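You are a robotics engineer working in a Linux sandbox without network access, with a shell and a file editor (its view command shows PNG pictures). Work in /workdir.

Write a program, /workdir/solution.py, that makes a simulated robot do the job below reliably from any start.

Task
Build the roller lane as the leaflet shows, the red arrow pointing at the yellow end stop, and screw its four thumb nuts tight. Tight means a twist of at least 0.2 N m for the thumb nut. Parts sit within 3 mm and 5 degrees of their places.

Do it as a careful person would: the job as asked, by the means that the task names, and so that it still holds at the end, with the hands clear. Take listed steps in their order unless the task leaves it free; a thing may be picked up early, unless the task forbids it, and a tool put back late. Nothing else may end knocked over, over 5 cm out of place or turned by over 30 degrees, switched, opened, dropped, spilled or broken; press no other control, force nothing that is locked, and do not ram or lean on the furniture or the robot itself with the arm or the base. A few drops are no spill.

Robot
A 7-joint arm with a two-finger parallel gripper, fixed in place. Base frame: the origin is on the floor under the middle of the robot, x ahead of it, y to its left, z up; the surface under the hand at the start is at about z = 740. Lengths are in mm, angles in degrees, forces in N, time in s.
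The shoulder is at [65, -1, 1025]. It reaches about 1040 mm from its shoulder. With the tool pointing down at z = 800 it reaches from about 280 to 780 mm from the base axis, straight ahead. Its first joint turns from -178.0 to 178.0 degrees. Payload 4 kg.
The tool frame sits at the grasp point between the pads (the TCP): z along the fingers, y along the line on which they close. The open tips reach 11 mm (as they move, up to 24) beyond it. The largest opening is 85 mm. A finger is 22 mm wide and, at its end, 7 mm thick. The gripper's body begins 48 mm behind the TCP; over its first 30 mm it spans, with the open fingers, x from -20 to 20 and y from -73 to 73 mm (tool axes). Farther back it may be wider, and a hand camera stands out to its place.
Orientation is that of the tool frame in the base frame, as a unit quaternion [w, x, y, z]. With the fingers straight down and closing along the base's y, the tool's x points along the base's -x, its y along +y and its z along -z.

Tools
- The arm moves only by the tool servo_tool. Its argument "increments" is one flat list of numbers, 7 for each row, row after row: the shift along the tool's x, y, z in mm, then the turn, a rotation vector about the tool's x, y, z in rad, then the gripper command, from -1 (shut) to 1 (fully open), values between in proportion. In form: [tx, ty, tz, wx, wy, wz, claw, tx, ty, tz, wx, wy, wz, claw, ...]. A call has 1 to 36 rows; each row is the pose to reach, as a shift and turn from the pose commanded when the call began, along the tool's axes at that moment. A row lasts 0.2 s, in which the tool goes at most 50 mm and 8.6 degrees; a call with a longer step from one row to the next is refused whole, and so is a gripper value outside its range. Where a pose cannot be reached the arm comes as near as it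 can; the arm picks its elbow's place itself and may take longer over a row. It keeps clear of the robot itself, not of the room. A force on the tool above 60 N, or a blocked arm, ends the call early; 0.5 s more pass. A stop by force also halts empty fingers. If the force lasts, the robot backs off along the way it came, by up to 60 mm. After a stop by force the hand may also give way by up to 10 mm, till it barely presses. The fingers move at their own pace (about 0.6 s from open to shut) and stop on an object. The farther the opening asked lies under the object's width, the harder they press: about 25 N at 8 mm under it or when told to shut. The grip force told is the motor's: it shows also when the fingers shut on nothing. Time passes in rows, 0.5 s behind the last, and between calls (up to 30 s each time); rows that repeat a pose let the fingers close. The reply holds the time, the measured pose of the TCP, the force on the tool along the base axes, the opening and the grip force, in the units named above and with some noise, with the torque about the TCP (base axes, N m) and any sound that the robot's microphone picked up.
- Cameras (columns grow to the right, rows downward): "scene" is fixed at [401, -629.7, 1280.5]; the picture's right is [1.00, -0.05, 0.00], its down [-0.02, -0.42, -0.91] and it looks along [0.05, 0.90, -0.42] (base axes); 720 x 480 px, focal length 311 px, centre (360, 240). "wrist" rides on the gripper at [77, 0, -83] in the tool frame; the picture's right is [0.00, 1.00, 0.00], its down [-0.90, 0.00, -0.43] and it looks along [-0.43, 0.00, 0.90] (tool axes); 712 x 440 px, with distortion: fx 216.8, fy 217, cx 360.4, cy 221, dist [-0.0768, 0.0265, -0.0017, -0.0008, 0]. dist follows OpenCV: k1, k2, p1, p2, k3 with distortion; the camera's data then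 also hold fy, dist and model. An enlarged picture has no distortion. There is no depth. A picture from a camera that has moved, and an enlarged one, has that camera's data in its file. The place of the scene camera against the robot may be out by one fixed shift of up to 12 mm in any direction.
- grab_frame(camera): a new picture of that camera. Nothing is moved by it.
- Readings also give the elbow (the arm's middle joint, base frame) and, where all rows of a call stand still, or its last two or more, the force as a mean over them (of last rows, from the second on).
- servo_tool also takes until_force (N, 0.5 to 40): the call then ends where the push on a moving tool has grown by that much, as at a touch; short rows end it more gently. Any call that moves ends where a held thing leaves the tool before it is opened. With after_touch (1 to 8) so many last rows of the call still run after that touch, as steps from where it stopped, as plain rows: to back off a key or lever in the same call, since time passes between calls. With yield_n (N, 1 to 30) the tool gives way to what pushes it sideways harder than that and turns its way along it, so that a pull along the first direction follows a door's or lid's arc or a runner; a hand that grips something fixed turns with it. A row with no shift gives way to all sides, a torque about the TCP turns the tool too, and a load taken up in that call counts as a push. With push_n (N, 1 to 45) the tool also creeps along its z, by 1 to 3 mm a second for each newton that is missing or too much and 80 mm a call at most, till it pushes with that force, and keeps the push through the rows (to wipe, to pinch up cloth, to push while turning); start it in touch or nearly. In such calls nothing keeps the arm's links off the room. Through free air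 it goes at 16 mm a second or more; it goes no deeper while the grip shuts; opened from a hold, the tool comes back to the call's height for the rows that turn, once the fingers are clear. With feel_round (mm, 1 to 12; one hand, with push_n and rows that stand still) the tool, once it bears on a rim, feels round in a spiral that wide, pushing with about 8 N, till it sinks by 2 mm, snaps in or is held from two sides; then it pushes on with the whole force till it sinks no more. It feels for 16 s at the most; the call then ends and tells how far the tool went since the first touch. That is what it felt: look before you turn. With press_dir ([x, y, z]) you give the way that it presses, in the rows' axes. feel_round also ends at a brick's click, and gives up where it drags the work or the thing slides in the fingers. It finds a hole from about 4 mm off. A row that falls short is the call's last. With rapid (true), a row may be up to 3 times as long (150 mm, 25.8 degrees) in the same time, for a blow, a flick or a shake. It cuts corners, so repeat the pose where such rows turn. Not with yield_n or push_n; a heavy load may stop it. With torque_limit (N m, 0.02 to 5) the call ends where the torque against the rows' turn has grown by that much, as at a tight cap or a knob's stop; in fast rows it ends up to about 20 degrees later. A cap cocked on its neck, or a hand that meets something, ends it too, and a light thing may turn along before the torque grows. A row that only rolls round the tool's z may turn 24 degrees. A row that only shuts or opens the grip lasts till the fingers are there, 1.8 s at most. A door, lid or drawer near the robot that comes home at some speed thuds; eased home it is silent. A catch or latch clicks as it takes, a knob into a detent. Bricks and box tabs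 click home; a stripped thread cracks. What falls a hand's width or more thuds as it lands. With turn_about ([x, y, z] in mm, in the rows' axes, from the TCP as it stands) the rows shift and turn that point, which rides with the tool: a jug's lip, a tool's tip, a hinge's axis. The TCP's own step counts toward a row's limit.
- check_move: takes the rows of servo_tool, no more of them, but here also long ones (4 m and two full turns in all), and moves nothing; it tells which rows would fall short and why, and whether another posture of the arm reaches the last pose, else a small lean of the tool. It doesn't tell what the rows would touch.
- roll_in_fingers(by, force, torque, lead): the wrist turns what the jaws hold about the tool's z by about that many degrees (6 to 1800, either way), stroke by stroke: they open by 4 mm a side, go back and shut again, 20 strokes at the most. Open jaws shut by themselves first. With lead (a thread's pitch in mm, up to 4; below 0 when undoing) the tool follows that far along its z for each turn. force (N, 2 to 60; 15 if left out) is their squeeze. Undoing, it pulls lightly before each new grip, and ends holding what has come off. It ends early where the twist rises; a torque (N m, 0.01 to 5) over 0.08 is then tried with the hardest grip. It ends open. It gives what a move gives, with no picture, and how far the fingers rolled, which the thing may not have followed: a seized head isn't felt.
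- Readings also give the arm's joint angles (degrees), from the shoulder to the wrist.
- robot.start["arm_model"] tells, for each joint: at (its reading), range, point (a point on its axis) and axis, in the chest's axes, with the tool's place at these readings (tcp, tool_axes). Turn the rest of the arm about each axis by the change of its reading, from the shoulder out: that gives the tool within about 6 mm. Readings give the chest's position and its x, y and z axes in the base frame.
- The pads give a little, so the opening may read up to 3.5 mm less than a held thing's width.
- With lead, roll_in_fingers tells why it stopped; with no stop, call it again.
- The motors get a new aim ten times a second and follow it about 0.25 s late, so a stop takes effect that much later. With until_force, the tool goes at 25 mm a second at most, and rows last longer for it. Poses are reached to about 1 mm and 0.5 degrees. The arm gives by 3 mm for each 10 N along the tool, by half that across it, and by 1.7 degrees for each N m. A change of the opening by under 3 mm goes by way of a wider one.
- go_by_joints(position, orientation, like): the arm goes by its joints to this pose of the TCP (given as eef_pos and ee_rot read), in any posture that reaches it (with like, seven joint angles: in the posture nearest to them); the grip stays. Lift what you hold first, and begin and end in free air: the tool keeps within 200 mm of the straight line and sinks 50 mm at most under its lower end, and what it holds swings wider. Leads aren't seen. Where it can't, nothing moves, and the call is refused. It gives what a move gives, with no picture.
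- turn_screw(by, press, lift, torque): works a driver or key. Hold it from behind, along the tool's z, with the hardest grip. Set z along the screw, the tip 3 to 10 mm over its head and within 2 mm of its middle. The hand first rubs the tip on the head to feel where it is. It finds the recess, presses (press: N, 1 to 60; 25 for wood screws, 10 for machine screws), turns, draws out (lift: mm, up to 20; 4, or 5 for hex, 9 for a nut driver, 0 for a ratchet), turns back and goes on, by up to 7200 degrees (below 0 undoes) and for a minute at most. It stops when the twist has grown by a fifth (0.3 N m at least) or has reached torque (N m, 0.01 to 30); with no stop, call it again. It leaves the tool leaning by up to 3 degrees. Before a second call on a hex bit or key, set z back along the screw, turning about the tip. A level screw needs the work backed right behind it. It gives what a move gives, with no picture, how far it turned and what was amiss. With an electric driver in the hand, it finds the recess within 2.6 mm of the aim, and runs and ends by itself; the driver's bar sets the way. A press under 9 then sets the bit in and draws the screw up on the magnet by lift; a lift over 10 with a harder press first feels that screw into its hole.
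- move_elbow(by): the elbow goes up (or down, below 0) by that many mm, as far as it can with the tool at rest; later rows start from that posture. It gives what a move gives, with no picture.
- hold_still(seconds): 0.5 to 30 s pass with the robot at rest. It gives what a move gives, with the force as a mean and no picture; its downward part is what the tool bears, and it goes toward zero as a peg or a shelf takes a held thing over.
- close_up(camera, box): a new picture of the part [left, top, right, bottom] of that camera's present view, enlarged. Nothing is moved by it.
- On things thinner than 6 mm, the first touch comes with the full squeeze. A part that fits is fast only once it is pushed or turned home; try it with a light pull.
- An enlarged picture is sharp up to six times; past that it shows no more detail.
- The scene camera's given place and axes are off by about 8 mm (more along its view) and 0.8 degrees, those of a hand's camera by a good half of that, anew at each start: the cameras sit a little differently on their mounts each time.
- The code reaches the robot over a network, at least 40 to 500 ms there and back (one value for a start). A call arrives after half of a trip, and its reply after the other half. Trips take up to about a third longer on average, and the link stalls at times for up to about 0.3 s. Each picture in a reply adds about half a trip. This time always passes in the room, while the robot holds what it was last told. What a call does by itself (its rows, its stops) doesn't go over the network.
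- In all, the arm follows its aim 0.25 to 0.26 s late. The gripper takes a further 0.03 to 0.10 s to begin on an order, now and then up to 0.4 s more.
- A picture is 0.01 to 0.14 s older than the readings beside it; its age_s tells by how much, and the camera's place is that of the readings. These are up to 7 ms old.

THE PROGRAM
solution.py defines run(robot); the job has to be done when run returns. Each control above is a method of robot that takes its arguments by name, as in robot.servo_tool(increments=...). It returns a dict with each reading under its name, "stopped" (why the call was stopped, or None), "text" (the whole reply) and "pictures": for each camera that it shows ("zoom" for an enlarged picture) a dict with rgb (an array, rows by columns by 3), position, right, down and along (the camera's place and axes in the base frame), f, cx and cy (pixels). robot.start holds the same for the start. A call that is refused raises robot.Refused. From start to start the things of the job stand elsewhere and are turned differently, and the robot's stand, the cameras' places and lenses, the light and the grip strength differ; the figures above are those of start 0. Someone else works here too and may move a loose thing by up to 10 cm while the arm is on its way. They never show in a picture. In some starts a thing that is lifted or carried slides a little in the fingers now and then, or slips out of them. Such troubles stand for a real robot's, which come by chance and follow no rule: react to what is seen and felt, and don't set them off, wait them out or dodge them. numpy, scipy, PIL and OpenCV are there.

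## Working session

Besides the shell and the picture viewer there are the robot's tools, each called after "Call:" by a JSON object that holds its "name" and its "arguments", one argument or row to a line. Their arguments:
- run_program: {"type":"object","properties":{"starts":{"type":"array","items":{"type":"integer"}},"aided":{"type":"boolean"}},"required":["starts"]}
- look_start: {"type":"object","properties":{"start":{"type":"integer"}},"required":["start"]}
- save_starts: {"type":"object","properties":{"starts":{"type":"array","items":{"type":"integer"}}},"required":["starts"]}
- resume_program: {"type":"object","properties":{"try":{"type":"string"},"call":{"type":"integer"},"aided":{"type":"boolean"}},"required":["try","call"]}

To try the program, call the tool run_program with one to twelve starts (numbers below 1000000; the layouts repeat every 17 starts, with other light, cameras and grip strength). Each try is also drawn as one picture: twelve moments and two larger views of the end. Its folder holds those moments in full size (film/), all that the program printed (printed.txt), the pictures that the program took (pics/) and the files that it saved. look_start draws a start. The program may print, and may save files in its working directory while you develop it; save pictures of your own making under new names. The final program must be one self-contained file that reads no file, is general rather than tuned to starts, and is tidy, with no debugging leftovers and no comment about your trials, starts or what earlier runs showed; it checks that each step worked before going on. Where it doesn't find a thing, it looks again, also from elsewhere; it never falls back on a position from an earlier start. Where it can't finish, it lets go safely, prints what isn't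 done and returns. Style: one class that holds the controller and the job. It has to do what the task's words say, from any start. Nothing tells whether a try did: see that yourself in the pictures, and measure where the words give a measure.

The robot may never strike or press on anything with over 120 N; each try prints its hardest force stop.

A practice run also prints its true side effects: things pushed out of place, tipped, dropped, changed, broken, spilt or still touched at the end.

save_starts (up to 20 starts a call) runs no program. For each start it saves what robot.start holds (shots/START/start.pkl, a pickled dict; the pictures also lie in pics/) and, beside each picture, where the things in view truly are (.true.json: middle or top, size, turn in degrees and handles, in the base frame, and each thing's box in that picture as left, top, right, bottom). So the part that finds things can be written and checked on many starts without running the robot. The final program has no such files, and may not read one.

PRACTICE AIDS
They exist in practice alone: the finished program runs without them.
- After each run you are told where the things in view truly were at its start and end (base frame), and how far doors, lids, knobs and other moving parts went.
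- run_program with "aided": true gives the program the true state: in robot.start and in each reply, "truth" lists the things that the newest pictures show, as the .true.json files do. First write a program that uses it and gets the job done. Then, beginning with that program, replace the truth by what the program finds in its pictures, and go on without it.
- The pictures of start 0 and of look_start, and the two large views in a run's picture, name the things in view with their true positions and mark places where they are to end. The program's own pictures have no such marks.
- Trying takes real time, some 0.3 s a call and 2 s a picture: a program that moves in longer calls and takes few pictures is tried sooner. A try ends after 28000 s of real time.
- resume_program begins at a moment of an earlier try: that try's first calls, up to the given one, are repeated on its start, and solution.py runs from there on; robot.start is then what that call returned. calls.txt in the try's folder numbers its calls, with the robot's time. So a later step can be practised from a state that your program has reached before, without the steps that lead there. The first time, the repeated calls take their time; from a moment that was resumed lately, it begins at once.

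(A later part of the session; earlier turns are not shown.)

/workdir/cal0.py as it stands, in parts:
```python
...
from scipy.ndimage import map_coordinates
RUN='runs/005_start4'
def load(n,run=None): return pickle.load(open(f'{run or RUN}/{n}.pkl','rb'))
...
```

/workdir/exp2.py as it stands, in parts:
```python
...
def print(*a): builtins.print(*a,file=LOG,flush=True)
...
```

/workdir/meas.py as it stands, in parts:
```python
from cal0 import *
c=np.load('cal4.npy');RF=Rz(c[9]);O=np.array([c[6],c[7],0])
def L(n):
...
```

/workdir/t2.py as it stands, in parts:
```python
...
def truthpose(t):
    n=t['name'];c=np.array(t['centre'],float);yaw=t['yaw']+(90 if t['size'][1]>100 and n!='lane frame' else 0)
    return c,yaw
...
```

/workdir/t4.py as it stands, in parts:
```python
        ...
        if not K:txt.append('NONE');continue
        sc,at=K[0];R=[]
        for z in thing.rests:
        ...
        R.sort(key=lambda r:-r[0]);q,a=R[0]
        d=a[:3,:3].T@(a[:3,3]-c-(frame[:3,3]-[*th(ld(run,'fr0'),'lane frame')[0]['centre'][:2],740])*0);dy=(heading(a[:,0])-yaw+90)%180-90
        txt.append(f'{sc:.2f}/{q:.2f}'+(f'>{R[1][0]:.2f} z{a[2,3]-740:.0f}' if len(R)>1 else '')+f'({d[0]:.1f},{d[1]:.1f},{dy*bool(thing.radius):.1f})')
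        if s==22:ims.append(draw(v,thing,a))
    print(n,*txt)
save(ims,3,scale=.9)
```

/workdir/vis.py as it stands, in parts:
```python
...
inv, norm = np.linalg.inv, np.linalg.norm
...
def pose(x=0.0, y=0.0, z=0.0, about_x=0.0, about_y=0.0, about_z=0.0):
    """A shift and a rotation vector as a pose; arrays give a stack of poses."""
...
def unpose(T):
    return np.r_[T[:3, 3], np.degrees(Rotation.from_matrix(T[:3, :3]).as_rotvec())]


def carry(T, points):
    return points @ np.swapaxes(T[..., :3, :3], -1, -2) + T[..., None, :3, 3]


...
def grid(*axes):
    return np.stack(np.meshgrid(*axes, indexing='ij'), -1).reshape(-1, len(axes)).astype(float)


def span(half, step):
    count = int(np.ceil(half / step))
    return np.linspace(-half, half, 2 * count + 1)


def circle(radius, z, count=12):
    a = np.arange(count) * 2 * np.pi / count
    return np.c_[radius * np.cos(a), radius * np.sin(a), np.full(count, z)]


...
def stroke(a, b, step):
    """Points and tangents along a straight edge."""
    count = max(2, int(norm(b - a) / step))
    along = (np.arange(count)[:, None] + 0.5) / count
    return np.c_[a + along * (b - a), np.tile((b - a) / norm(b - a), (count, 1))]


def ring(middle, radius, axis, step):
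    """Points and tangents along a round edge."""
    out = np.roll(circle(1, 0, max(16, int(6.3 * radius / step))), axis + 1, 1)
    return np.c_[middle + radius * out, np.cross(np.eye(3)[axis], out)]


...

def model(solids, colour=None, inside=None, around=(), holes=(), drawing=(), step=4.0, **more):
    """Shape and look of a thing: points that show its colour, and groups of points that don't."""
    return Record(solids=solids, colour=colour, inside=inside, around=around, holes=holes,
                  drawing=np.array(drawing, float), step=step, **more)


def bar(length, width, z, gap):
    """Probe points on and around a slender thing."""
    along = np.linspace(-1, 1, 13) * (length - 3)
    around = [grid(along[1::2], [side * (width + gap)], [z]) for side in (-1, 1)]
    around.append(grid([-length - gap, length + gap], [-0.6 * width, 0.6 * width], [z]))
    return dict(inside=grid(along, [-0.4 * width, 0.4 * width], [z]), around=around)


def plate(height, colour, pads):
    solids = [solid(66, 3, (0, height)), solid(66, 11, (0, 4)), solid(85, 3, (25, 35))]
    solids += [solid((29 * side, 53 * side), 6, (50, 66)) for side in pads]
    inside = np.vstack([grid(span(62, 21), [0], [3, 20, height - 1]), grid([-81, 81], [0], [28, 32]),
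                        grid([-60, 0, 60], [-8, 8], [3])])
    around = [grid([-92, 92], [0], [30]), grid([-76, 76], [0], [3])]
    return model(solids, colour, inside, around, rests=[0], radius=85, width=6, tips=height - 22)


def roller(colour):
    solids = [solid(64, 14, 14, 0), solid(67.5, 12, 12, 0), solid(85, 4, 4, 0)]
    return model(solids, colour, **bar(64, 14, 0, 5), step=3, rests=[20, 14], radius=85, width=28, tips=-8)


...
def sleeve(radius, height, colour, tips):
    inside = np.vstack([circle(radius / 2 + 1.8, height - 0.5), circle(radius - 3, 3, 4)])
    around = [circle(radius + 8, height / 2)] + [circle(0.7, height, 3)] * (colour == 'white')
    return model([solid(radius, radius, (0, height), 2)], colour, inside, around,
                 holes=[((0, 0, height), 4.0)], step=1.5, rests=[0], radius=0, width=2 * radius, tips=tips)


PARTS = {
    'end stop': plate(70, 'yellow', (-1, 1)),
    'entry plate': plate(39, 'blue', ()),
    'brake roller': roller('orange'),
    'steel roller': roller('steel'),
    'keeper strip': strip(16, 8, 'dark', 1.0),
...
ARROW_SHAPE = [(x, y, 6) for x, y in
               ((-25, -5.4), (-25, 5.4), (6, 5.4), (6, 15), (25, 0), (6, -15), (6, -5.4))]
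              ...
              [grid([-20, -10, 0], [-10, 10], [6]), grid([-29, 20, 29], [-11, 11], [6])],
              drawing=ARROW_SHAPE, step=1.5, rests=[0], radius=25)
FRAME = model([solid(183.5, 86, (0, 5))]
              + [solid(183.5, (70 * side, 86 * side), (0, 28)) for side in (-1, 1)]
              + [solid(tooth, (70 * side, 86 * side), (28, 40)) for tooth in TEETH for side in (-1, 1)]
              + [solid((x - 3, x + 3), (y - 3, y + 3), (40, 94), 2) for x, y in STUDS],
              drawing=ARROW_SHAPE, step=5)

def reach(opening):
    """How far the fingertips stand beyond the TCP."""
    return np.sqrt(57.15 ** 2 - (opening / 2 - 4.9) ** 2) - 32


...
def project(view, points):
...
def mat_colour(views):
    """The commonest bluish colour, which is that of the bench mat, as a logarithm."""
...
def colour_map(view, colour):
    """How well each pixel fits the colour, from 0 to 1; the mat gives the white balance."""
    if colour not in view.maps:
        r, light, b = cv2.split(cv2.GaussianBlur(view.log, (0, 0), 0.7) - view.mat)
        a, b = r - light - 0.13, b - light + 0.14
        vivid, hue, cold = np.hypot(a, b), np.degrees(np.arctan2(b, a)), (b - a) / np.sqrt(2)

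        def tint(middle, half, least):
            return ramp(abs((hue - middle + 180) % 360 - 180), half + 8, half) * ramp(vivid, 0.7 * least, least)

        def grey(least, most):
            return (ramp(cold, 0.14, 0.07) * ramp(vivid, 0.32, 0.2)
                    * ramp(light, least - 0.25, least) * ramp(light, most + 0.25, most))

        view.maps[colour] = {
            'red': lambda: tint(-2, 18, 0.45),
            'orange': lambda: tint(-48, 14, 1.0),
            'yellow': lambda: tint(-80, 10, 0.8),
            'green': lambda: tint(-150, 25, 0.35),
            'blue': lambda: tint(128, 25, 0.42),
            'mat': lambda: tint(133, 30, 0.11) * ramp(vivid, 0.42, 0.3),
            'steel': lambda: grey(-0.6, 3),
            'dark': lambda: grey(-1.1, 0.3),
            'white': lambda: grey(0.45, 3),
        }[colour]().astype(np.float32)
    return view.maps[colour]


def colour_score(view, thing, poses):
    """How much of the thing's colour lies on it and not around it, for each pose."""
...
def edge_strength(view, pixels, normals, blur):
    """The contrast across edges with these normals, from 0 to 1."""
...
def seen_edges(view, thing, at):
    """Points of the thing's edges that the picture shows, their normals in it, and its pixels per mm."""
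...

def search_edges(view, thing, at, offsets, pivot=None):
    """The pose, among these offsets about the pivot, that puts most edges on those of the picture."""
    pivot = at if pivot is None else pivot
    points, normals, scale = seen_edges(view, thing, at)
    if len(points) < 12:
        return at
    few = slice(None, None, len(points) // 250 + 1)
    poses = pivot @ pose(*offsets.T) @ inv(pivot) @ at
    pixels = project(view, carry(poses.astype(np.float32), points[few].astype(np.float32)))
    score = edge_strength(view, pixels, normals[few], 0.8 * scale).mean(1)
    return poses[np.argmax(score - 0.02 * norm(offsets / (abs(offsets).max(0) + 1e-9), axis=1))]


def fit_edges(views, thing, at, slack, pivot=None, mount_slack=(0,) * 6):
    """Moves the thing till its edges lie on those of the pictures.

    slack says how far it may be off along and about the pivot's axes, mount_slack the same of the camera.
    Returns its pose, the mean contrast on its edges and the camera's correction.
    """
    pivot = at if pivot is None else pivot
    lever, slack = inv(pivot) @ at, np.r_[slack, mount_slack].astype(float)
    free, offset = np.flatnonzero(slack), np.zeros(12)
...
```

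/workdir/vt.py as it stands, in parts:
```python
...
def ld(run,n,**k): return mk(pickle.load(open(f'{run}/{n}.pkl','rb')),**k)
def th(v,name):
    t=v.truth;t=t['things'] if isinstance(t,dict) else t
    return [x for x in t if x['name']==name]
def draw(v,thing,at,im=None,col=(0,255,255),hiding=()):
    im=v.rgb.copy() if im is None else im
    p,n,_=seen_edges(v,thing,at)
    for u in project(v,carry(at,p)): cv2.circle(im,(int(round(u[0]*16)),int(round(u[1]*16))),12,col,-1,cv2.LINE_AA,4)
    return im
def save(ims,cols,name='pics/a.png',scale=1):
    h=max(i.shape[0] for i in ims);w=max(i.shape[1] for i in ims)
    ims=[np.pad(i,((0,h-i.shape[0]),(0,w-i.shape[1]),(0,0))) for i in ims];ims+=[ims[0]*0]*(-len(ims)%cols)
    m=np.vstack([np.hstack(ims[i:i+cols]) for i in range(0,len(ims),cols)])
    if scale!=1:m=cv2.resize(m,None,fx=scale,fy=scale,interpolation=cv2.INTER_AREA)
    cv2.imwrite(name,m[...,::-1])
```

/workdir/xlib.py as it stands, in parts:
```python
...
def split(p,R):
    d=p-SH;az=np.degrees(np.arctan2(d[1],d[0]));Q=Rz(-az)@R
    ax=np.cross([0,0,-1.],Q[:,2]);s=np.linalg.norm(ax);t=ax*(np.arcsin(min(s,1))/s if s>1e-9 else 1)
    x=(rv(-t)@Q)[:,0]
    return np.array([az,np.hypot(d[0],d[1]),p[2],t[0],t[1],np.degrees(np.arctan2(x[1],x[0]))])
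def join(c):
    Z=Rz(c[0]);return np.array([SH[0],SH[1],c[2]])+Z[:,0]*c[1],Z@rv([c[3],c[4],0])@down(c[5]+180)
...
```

View /workdir/pics/a.png

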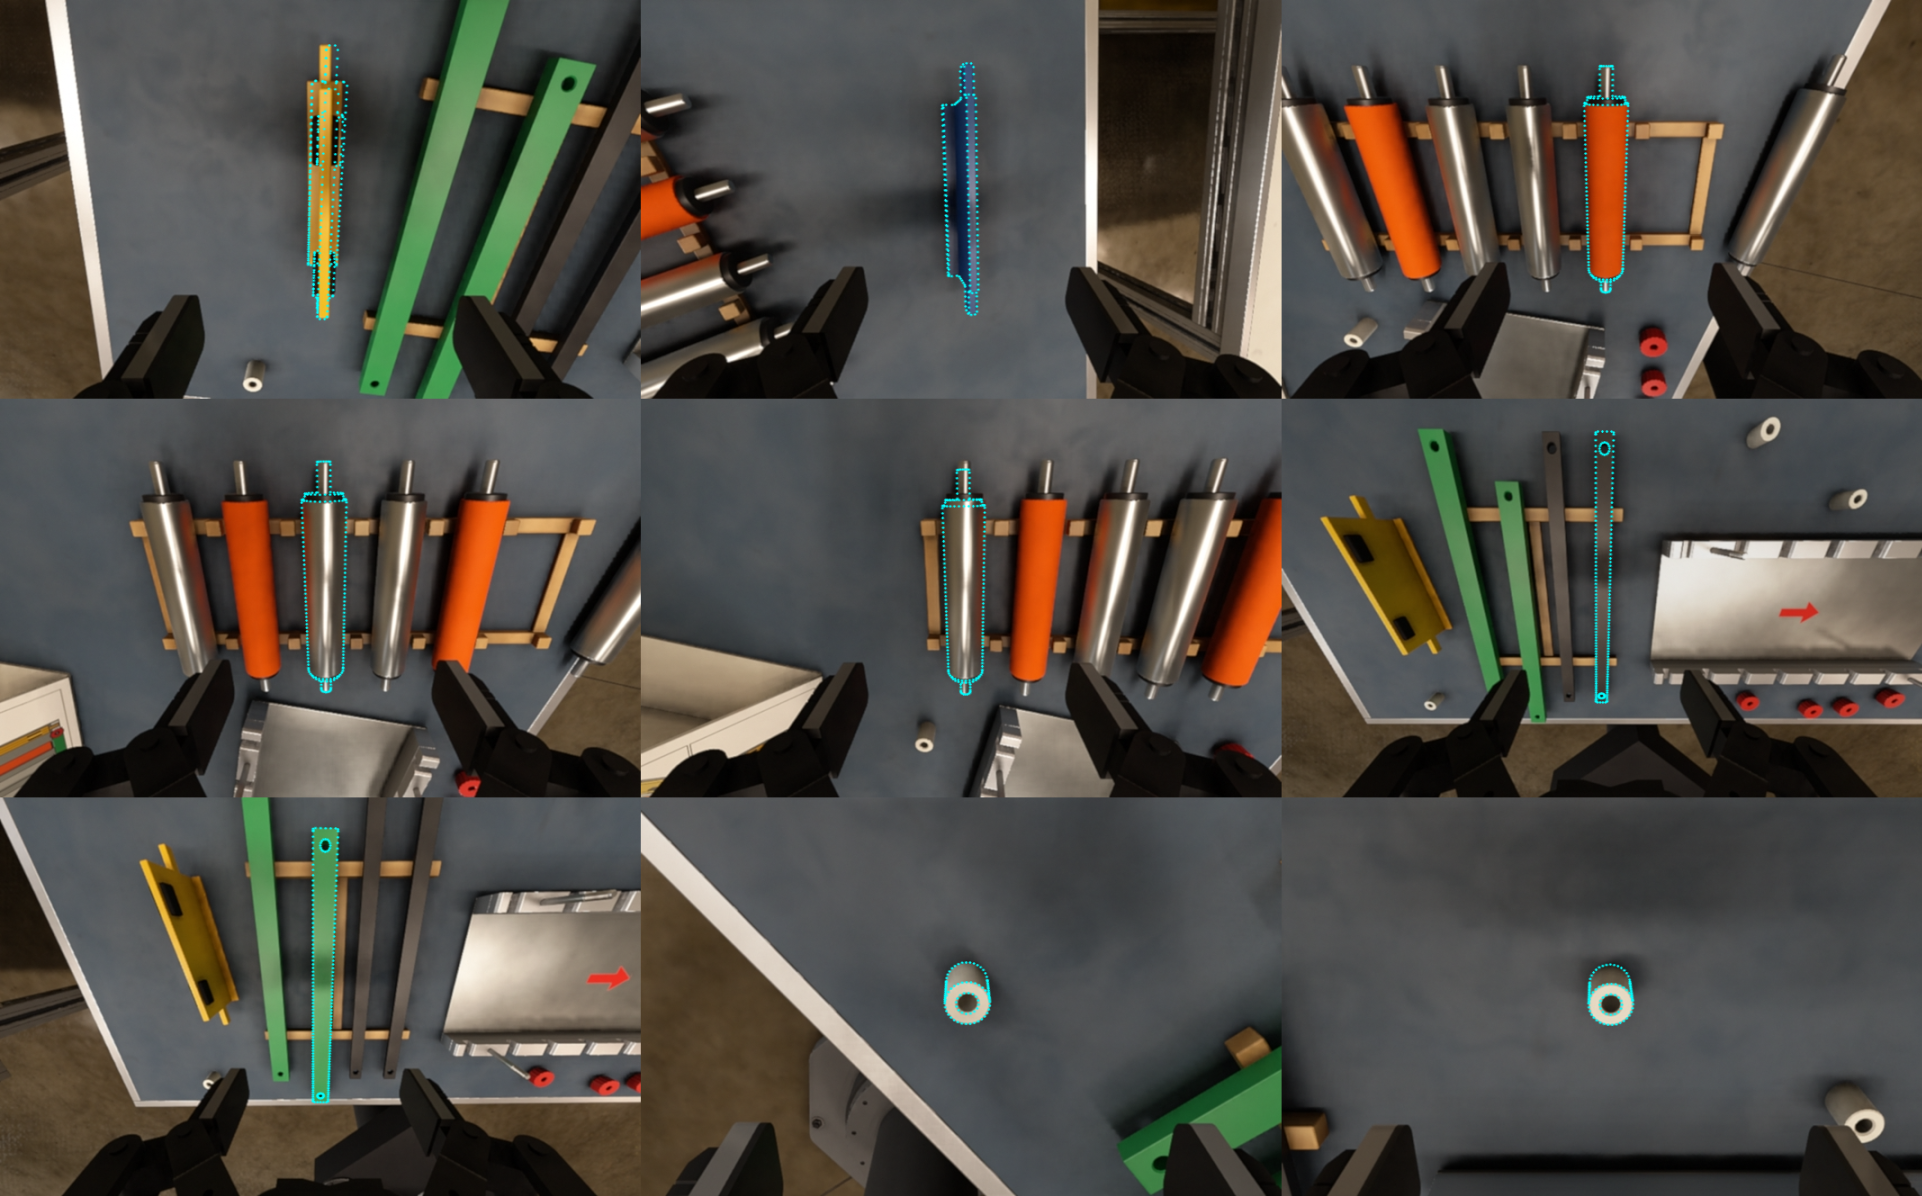

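```bash
cd /workdir && python - <<'E'
s=open('vis.py').read()
s=s.replace('''    count = max(2, int(norm(b - a) / step))
''','''    count = max(2, round(step * np.sqrt(norm(b - a))))
''').replace("max(16, int(6.3 * radius / step))","round(7 * step * np.sqrt(radius))")
s=s.replace("step=4.0","step=1.5").replace("step=3, rests","step=1.5, rests").replace("step=1.5, rests=[0], radius=0","step=2.5, rests=[0], radius=0").replace("drawing=ARROW_SHAPE, step=1.5","drawing=ARROW_SHAPE, step=3").replace("drawing=ARROW_SHAPE, step=5","drawing=ARROW_SHAPE, step=1")
s=s.replace("holes=holes,\n                 rests=[12, 0]","holes=holes, step=2,\n                 rests=[12, 0]")
s=s.replace("'yellow': lambda: tint(-80, 10, 0.8)","'yellow': lambda: tint(-82, 10, 0.55)")
s=s.replace('''np.vstack([grid(span(62, 21), [0], [3, 20, height - 1]), grid([-81, 81], [0], [28, 32]),
                        grid([-60, 0, 60], [-8, 8], [3])])''','''np.vstack([grid(span(62, 21), [0], [height - 1]), grid([-81, -72, 72, 81], [0], [33]),
                        grid([-62, 0, 62], [-8, 8], [3]), grid([-15, 15], [0], [20])])''')
a=s.index('def search_edges');b=s.index('def fit_edges')
s=s[:a]+'''def search_edges(view, thing, at, offsets, pivot=None, blur=1.2, most=3):
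    """The few distinct poses, among these offsets about the pivot, whose edges lie best on the picture's."""
    pivot = at if pivot is None else pivot
    points, normals, scale = seen_edges(view, thing, at)
    if len(points) < 12:
        return [at]
    few = slice(None, None, len(points) // 250 + 1)
    poses = pivot @ pose(*offsets.T) @ (inv(pivot) @ at)
    pixels = project(view, carry(poses.astype(np.float32), points[few].astype(np.float32)))
    score = edge_strength(view, pixels, normals[few], blur * scale).mean(1)
    score -= 0.02 * norm(offsets / (abs(offsets).max(0) + 1e-9), axis=1)
    found = []
    while len(found) < most and score.max() > -1:
        k = score.argmax()
        found.append(poses[k])
        score[norm(pixels[:, ::8] - pixels[k, ::8], axis=2).mean(1) < 2.5 * blur * scale] = -1
    return found


'''+s[b:]
s+='''

def at_height(view, at, z):
    """The pose moved along the camera's line of sight to that height."""
    eye, at = view.pose[:3, 3], at.copy()
    at[:3, 3] = eye + (at[:3, 3] - eye) * (z - eye[2]) / (at[2, 3] - eye[2])
    return at


def locate(views, thing, at, table, wide=1.0):
    """The exact resting pose of a thing that lies about there, with the contrast and colour found on it."""
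    long = thing.radius > 30
    turn = min(9, 900 / thing.radius) if long else 0
    offsets = grid(span(wide * (22 if long else 7), 1.8), span(wide * (9 if long else 7), 1.8), [0], [0], [0],
                   span(wide * turn, 110 / max(thing.radius, 1)))
    found = []
    for rest in thing.rests:
        for guess in search_edges(views[-1], thing, at_height(views[0], at, table + rest), offsets):
            fit, contrast, _ = fit_edges(views, thing, guess, [2, 2, 0, 0, 0, long])
            found.append(Record(at=fit, contrast=contrast, colour=float(colour_score(views[-1], thing, fit))))
    return max(found, key=lambda f: f.contrast + 0.15 * f.colour)
'''
open('vis.py','w').write(s)
s=open('t4.py').read()
a=s.index("        sc,at=K[0]");b=s.index("        d=a[:3,:3]")
s=s[:a]+"        sc,at=K[0];f=locate([v],thing,at,frame[2,3]);a=f.at;q=f.contrast;sc=f.colour\n"+s[b:]
s=s.replace("(f'>{R[1][0]:.2f} z{a[2,3]-740:.0f}' if len(R)>1 else '')","(f'z{a[2,3]-740:.0f}' if len(thing.rests)>1 else '')").replace("-(frame[:3,3]-[*th(ld(run,'fr0'),'lane frame')[0]['centre'][:2],740])*0","").replace("if s==22:ims.append(draw(v,thing,a))","if norm(d[:2])>1.8 or abs(dy)>1 and thing.radius:ims.append(draw(v,thing,a))").replace("save(ims,3","if ims:save(ims,3")
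open('t4.py','w').write(s)
E
time python t4.py
```

```text
end0 -0.02/0.80(-0.7,-0.1,0.1) -0.03/0.78(-0.2,0.0,0.4) 0.01/0.76(-0.4,0.5,-0.1) 0.02/0.74(0.0,-0.4,-0.3) -0.08/0.80(-0.3,0.1,0.3) 0.62/0.77(0.1,-0.5,0.0) 1.00/0.75(0.0,-0.1,-0.1) 0.06/0.79(-0.7,0.2,-0.1)
ent0 0.95/0.71(0.6,0.4,-0.6) 0.70/0.69(-0.6,-0.1,0.2) 0.65/0.68(-0.9,-0.6,-0.4) 0.85/0.63(0.3,-0.4,0.1) 0.14/0.68(-0.5,0.5,-0.0) 0.11/0.66(-0.5,0.0,0.2) 0.73/0.65(0.9,-0.1,0.1) 0.28/0.73(0.2,0.4,0.1)
bra0 0.65/0.72z20(0.7,0.2,-0.7) 0.67/0.69z20(1.4,-0.0,-0.1) 0.67/0.66z20(0.8,0.6,0.2) 0.75/0.65z20(0.4,0.3,-0.2) 0.67/0.71z20(1.1,-0.7,-0.7) 0.66/0.71z20(0.9,-0.3,-0.1) 0.65/0.70z20(-0.4,-0.6,0.2) 0.58/0.73z20(0.1,0.1,-0.6)
ste0 0.56/0.63z20(0.8,0.5,-0.6) 0.52/0.62z20(1.1,-0.5,-0.1) 0.33/0.55z20(0.2,-0.5,0.5) 0.55/0.56z20(0.2,0.6,-0.2) 0.59/0.59z20(0.6,-0.6,-0.7) 0.52/0.60z20(0.0,-0.5,-0.3) 0.51/0.59z20(-0.3,-0.2,0.1) 0.44/0.63z20(0.4,-0.7,-0.5)
ste2 0.73/0.69z20(0.9,-0.7,-0.6) 0.95/0.59z14(0.8,-1.0,-0.3) 0.48/0.54z20(0.7,0.3,0.8) 0.58/0.60z20(0.4,-0.4,-0.3) 0.84/0.54z14(0.5,-0.3,-0.5) 0.48/0.62z20(0.9,-0.0,-0.2) 0.52/0.62z20(0.9,-0.6,0.1) 0.55/0.65z20(0.6,-0.6,-0.6)
kee0 0.93/0.76z12(-0.4,0.0,0.1) 0.95/0.73z12(0.3,0.7,0.3) 0.84/0.69z12(-0.7,1.0,-0.6) 0.97/0.66z12(-0.2,0.3,-0.3) 0.88/0.74z12(0.0,0.9,0.1) 0.95/0.73z12(0.3,-0.1,0.3) 0.65/0.78z12(0.3,-0.3,-0.3) 0.95/0.78z12(-0.5,-0.2,-0.4)
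gui0 0.82/0.85z12(-0.3,0.3,0.1) 0.90/0.84z12(0.2,-0.1,0.3) 0.98/0.81z12(-0.7,0.5,-0.5) 0.70/0.83z-0(0.2,-0.2,-0.1) 0.67/0.84z12(0.3,0.6,0.2) 0.72/0.83z12(-0.4,-0.0,0.3) 0.87/0.75z12(-9.3,8.5,-0.2) 0.91/0.85z12(-0.4,0.4,-0.4)
spa0 0.57/0.80(-0.8,-0.3,0.0) 0.69/0.77(0.3,0.7,-0.0) 0.91/0.83(-0.4,-0.1,0.0) 0.66/0.73(0.3,-0.1,-0.0) 0.88/0.79(-0.7,0.3,0.0) 0.84/0.80(0.4,0.2,0.0) 0.78/0.84(-0.0,-0.4,-0.0) 0.84/0.86(0.1,-0.5,0.0)
spa1 0.81/0.86(-0.9,-1.0,0.0) 0.90/0.84(0.2,-0.5,0.0) 0.88/0.81(-0.6,-0.5,-0.0) 0.88/0.81(0.3,-0.1,0.0) 0.81/0.83(-0.0,0.4,-0.0) 0.82/0.81(0.6,-0.9,0.0) 0.88/0.83(-0.8,-0.8,-0.0) 0.81/0.85(0.1,0.2,-0.0)
real	0m17.399s
user	0m17.043s
sys	0m0.792s
```

```bash
cd /workdir && python - <<'E'
s=open('vis.py').read()
s=s.replace("around = [grid([-92, 92], [0], [30]), grid([-76, 76], [0], [3])]\n    return model(solids, colour, inside, around,","return model(solids, colour, inside, [circle(110, 20)],")
s=s.replace("around.append(grid([-length - gap, length + gap], [-0.6 * width, 0.6 * width], [z]))","around.append(grid([-length - 2 * gap - 2, length + 2 * gap + 2], [-0.7 * width, 0.7 * width], [z]))")
open('vis.py','w').write(s)
E
python t4.py | cut -c1-260 | grep -E "end0|ent0|bra0|ste"
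```

```text
end0 0.86/0.80(-0.7,-0.1,0.1) 0.85/0.77(-0.2,0.1,0.2) 0.89/0.76(-0.4,0.5,-0.1) 0.89/0.74(0.1,-0.4,-0.3) 0.80/0.80(-0.3,0.1,0.3) 1.00/0.77(-0.0,-0.5,0.0) 1.00/0.75(0.0,-0.1,-0.1) 0.81/0.79(-0.7,0.2,-0.1)
ent0 0.96/0.71(0.6,0.4,-0.6) 0.72/0.69(-0.5,-0.1,0.2) 0.65/0.68(-0.9,-0.6,-0.4) 1.00/0.63(0.3,-0.4,0.0) 0.51/0.66(-0.6,0.5,-0.0) 0.68/0.66(-0.5,0.0,0.2) 0.98/0.65(0.9,-0.1,0.1) 0.63/0.73(0.1,0.2,0.1)
bra0 0.96/0.72z20(0.8,0.2,-0.6) 1.00/0.68z20(1.4,0.0,-0.2) 1.00/0.67z20(0.8,0.6,0.2) 0.99/0.65z20(0.4,0.4,-0.2) 1.00/0.71z20(1.1,-0.7,-0.6) 0.98/0.71z20(0.9,-0.3,-0.1) 0.95/0.70z20(-0.4,-0.6,0.3) 0.98/0.70z14(0.6,0.0,-0.6)
ste0 0.81/0.63z20(0.8,0.5,-0.6) 0.85/0.62z20(1.1,-0.4,-0.2) 0.54/0.55z20(0.2,-0.5,0.4) 0.67/0.56z20(0.3,0.6,-0.2) 0.88/0.58z20(0.6,-0.6,-0.7) 0.87/0.60z20(0.0,-0.5,-0.3) 0.67/0.59z20(-0.3,-0.2,0.2) 0.67/0.63z20(0.4,-0.7,-0.5)
ste2 0.83/0.69z20(0.9,-0.7,-0.6) 0.99/0.59z14(0.8,-1.0,-0.3) 0.72/0.54z20(0.7,0.3,0.8) 0.70/0.60z20(0.4,-0.4,-0.3) 1.00/0.51z14(0.3,-1.0,0.4) 0.66/0.62z20(0.9,-0.0,-0.2) 0.69/0.62z20(0.9,-0.6,0.1) 0.76/0.64z20(0.6,-0.6,-0.6)
```

View /workdir/pics/a.png

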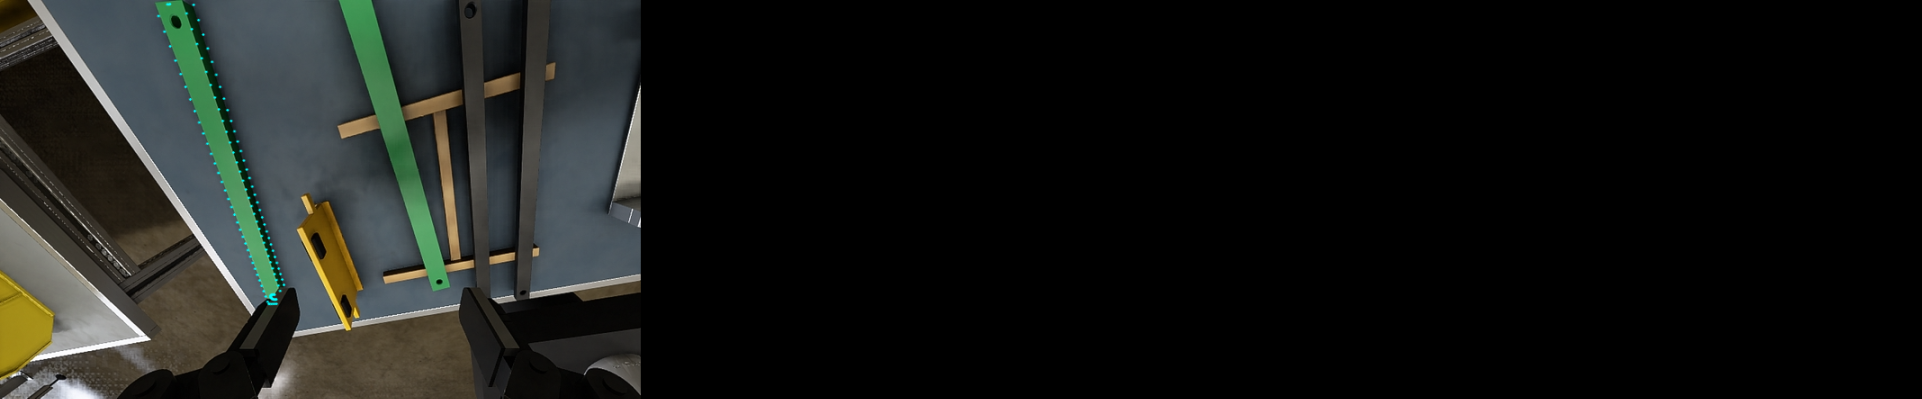

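```bash
cd /workdir && cat >> vis.py <<'E'


def lane(placed):
    """The frame with the parts that are in it, and those parts as things that hide its edges."""
    return [(PARTS[name], place) for name, place in placed]
E
cat > t5.py <<'E'
from vt import *
from t2 import truthpose
import os
R5='runs/005_start4';R8='runs/008_start4'
if not os.path.exists('cal4b.pkl'):
    Fv=[ld(R5,os.path.basename(f)[:-4]) for f in sorted(glob.glob(R5+'/fr*.pkl'))]
    bias=np.mean([v.raw[:3,3]-carry(v.tool,np.array([[77,0,-83.]]))[0] for v in Fv],0);c=np.load('cal4.npy')
    for v in Fv:v.raw[:3,3]-=bias;v.pose=v.raw@pose(*c[:6])
    frame=pose(c[6]-bias[0],c[7]-bias[1],740,0,0,c[9])
    for it in range(3):
        frame,q,c=fit_edges(Fv,FRAME,frame,[2,2,2,0,0,1],mount_slack=[3,3,3,1,1,1])
        for v in Fv:v.pose=v.pose@c
    pickle.dump((inv(Fv[0].raw)@Fv[0].pose,bias,mat_colour([ld(R8,'top')]),frame),open('cal4b.pkl','wb'))
corr,bias,mat,frame=pickle.load(open('cal4b.pkl','rb'));print(unpose(corr),bias,unpose(frame))
NM={n[:3]:n for n in PARTS};ims=[];ims2=[]
PL={'end':(167.5,0,5,90),'ent':(-167.5,0,5,90),'bra0':(-23,0,32,90),'bra1':(115,0,32,90),'ste0':(-115,0,32,90),'ste1':(-69,0,32,90),'ste2':(23,0,32,90),'ste3':(69,0,32,90),'kee0':(0,78,40,0),'kee1':(0,-78,40,0),'spa0':(143,78,48,0),'spa1':(-143,78,48,0),'spa2':(143,-78,48,0),'spa3':(-143,-78,48,0),'gui0':(0,78,70,0)}
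placed=[]
for tag,pl in PL.items():
    name=NM[tag[:3]];thing=PARTS[name];L=lambda n:ld(R8,f'{tag}_{n}',corr=corr,bias=bias,mat=mat)
    pre,at_,over,overz,done=L('pre'),L('at'),L('over'),L('overz'),L('done')
    t=min(th(pre,name),key=lambda t:norm(np.array(t['centre'][:2])-at_.tool[:2,3]));c,yaw=truthpose(t)
    f=locate([pre],thing,pose(c[0],c[1],740+thing.rests[0],0,0,yaw),frame[2,3]);held=inv(at_.tool)@f.at
    out=f'{tag} pre {f.contrast:.2f} {unpose(held)[:3]}'
    for v in (over,overz):
        piv=v.tool@pose(z=reach(v.width)-6);a0=v.tool@held
        R=[fit_edges([v],thing,g,[3,1,3,0,2*bool(thing.radius),.5*bool(thing.radius)],piv)[:2] for g in search_edges(v,thing,a0,grid(span(8,1),[0],span(6,1),[0],span(4*bool(thing.radius),1),[0]),piv,.7)]
        a,q=max(R,key=lambda r:r[1]);out+=f' | {q:.2f} {unpose(inv(piv)@a@inv(a0)@piv)[[0,1,2,4,5]].round(1)}'
    if tag in('end','ste0','kee0','spa0'):ims.append(draw(over if tag!='spa0' else v,thing,a))
    over.hiding+=[(thing,a)]+placed;fr,q,_=fit_edges([over],FRAME,frame,[2,2,0,0,0,1]);out+=f' F {q:.2f} {unpose(inv(frame)@fr)[[0,1,5]].round(1)}'
    if tag in('spa2',):ims.append(draw(over,FRAME,fr))
    goal=frame@pose(*pl[:3],0,0,pl[3]);done.hiding+=[(FRAME,frame)]+placed
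    a,q,_=fit_edges([done],thing,goal,[2,2,3,0,bool(thing.radius),bool(thing.radius)]);out+=f' done {q:.2f} {unpose(inv(goal)@a)[[0,1,2,4,5]].round(1)}';placed.append((thing,a))
    if tag=='gui0':ims.append(draw(done,thing,a))
    print(' '.join(out.split()))
save(ims,3,scale=.92)
E
time python t5.py
```

```text
[-2.8   0.11  2.95 -0.71  0.3   0.24] [-0.32 -0.68  1.12] [463.42  15.66 739.54   0.     0.   -89.34]
end pre 0.72 [ 0.24 -1.98 71.45] | 0.70 [ 0.1 0.9 -0.9 1.1 0.3] | 0.51 [-4.1 -0.3 7.8 -6. 0.2] F 0.72 [-0.6 0.4 0. ] done 0.75 [ 2.6 -1.3 0.4 -1.1 0.5]
ent pre 0.56 [ 0.84 0.05 42.56] | 0.73 [ 0.5 -0.5 -0. 0.3 -0.2] | 0.78 [-0.2 -0.1 3.7 1.2 -0.4] F 0.71 [-0.4 0.3 -0. ] done 0.73 [ 0.9 1.1 -2.9 0.4 -0.6]
bra0 pre 0.66 [-1.72 -1.87 15.57] | 0.69 [0.2 1.7 0.5 1. 0.1] | 0.73 [-0.5 2. 2. 0.1 0.1] F 0.75 [-0.3 0.3 0. ] done 0.67 [-1.1 0.8 -2.2 -1.3 -0.2]
bra1 pre 0.66 [ 0.75 -0.56 15.86] | 0.73 [-0.2 0.3 1.6 0.3 0.3] | 0.74 [-0.8 0.6 1.6 -0.2 0.2] F 0.75 [-0.2 0.2 -0. ] done 0.66 [ 0.5 0.2 -1.8 -1.5 -0.3]
ste0 pre 0.60 [-0.19 1.83 17.36] | 0.63 [-0.1 -2.2 -4.1 -1.7 0. ] | 0.71 [-0.7 -2.1 1.3 0.2 0.1] F 0.72 [-0.2 0.2 0. ] done 0.63 [ 1.8 0.7 2.9 -0.5 0.4]
ste1 pre 0.61 [ 0.73 1.67 15.85] | 0.55 [ 3.4 -1.8 -1.4 -4.9 -0.1] | 0.67 [-0.4 -1.9 0.6 -0.1 -0.6] F 0.77 [-0.3 0.2 0.1] done 0.61 [ 1. 0.4 3. -1.4 0.8]
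ste2 pre 0.61 [ 2.91 0.27 16.41] | 0.65 [ 0.2 -0.8 0.4 1.1 -0.2] | 0.77 [-0.5 -0.5 1.5 -1.4 -0.2] F 0.78 [-0.5 0.3 0. ] done 0.62 [ 1. 0.4 2.9 -0.5 0.6]
ste3 pre 0.61 [ 2.34 -1.57 15.17] | 0.66 [0.2 1.3 1.5 0.7 0.2] | 0.72 [-0.4 1.6 1.3 -0.2 0.1] F 0.76 [-0.2 0.3 -0. ] done 0.58 [-1. -0.2 0.9 -0.8 0.5]
kee0 pre 0.70 [ 1.78 -1.9 27.06] | 0.71 [-5.4 1.8 -1.9 0.2 -0.1] | 0.69 [ 6.1 2.1 -0.8 3.1 -0.1] F 0.69 [-0.5 -0.5 -0.1] done 0.66 [ 0. -0.9 -0. -0.2 -0.3]
kee1 pre 0.68 [ 2.94 -0.45 24.77] | 0.76 [-2. 0.2 0.7 -0.9 0. ] | 0.79 [-5. 0.4 1.6 0.5 -0.1] F 0.62 [-0.1 0. -0.8] done 0.55 [-0.7 1.2 0.6 0.3 0.6]
spa0 pre 0.79 [ 0.22 -0.05 31.36] | 0.65 [-2.1 -0. 1.8 -0. -0. ] | 0.70 [-2.1 0.3 1.1 -0. -0. ] F 0.65 [ 0.3 0.6 -0.1] done 0.84 [ 1.7 0.5 2.9 0. -0. ]
spa1 pre 0.78 [ 0.38 -1.8 30.86] | 0.75 [-1.5 1.2 1.4 0. -0. ] | 0.70 [-1.2 1.3 0.5 0. -0. ] F 0.67 [-1.1 -0.4 0. ] done 0.80 [-1.7 -0.5 2.5 0. -0. ]
spa2 pre 0.79 [ 1.44 -1.83 31.86] | 0.73 [-2.4 1.4 1.1 -0. -0. ] | 0.67 [-2.6 1.9 1. -0. -0. ] F 0.56 [0.3 0.1 0.1] done 0.79 [ 1.8 -0.4 3.2 0. -0. ]
spa3 pre 0.82 [-0.95 -1.81 30.55] | 0.72 [-2.2 1.1 2.4 -0. -0. ] | 0.71 [-2.7 1.5 2.5 -0. -0. ] F 0.67 [-0.9 0.4 0.2] done 0.80 [-1.3 -0.4 1.6 0. -0. ]
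gui0 pre 0.79 [ 0.66 -0.09 21.86] | 0.76 [ 1. -0. 1. 0.6 -0.1] | 0.77 [-1. 0.1 0.2 0.8 -0.1] F 0.72 [-0.3 -0.4 0.4] done 0.71 [-0.7 -0.3 7. -0.6 -0. ]
real	0m11.410s
user	0m11.310s
sys	0m0.275s
```

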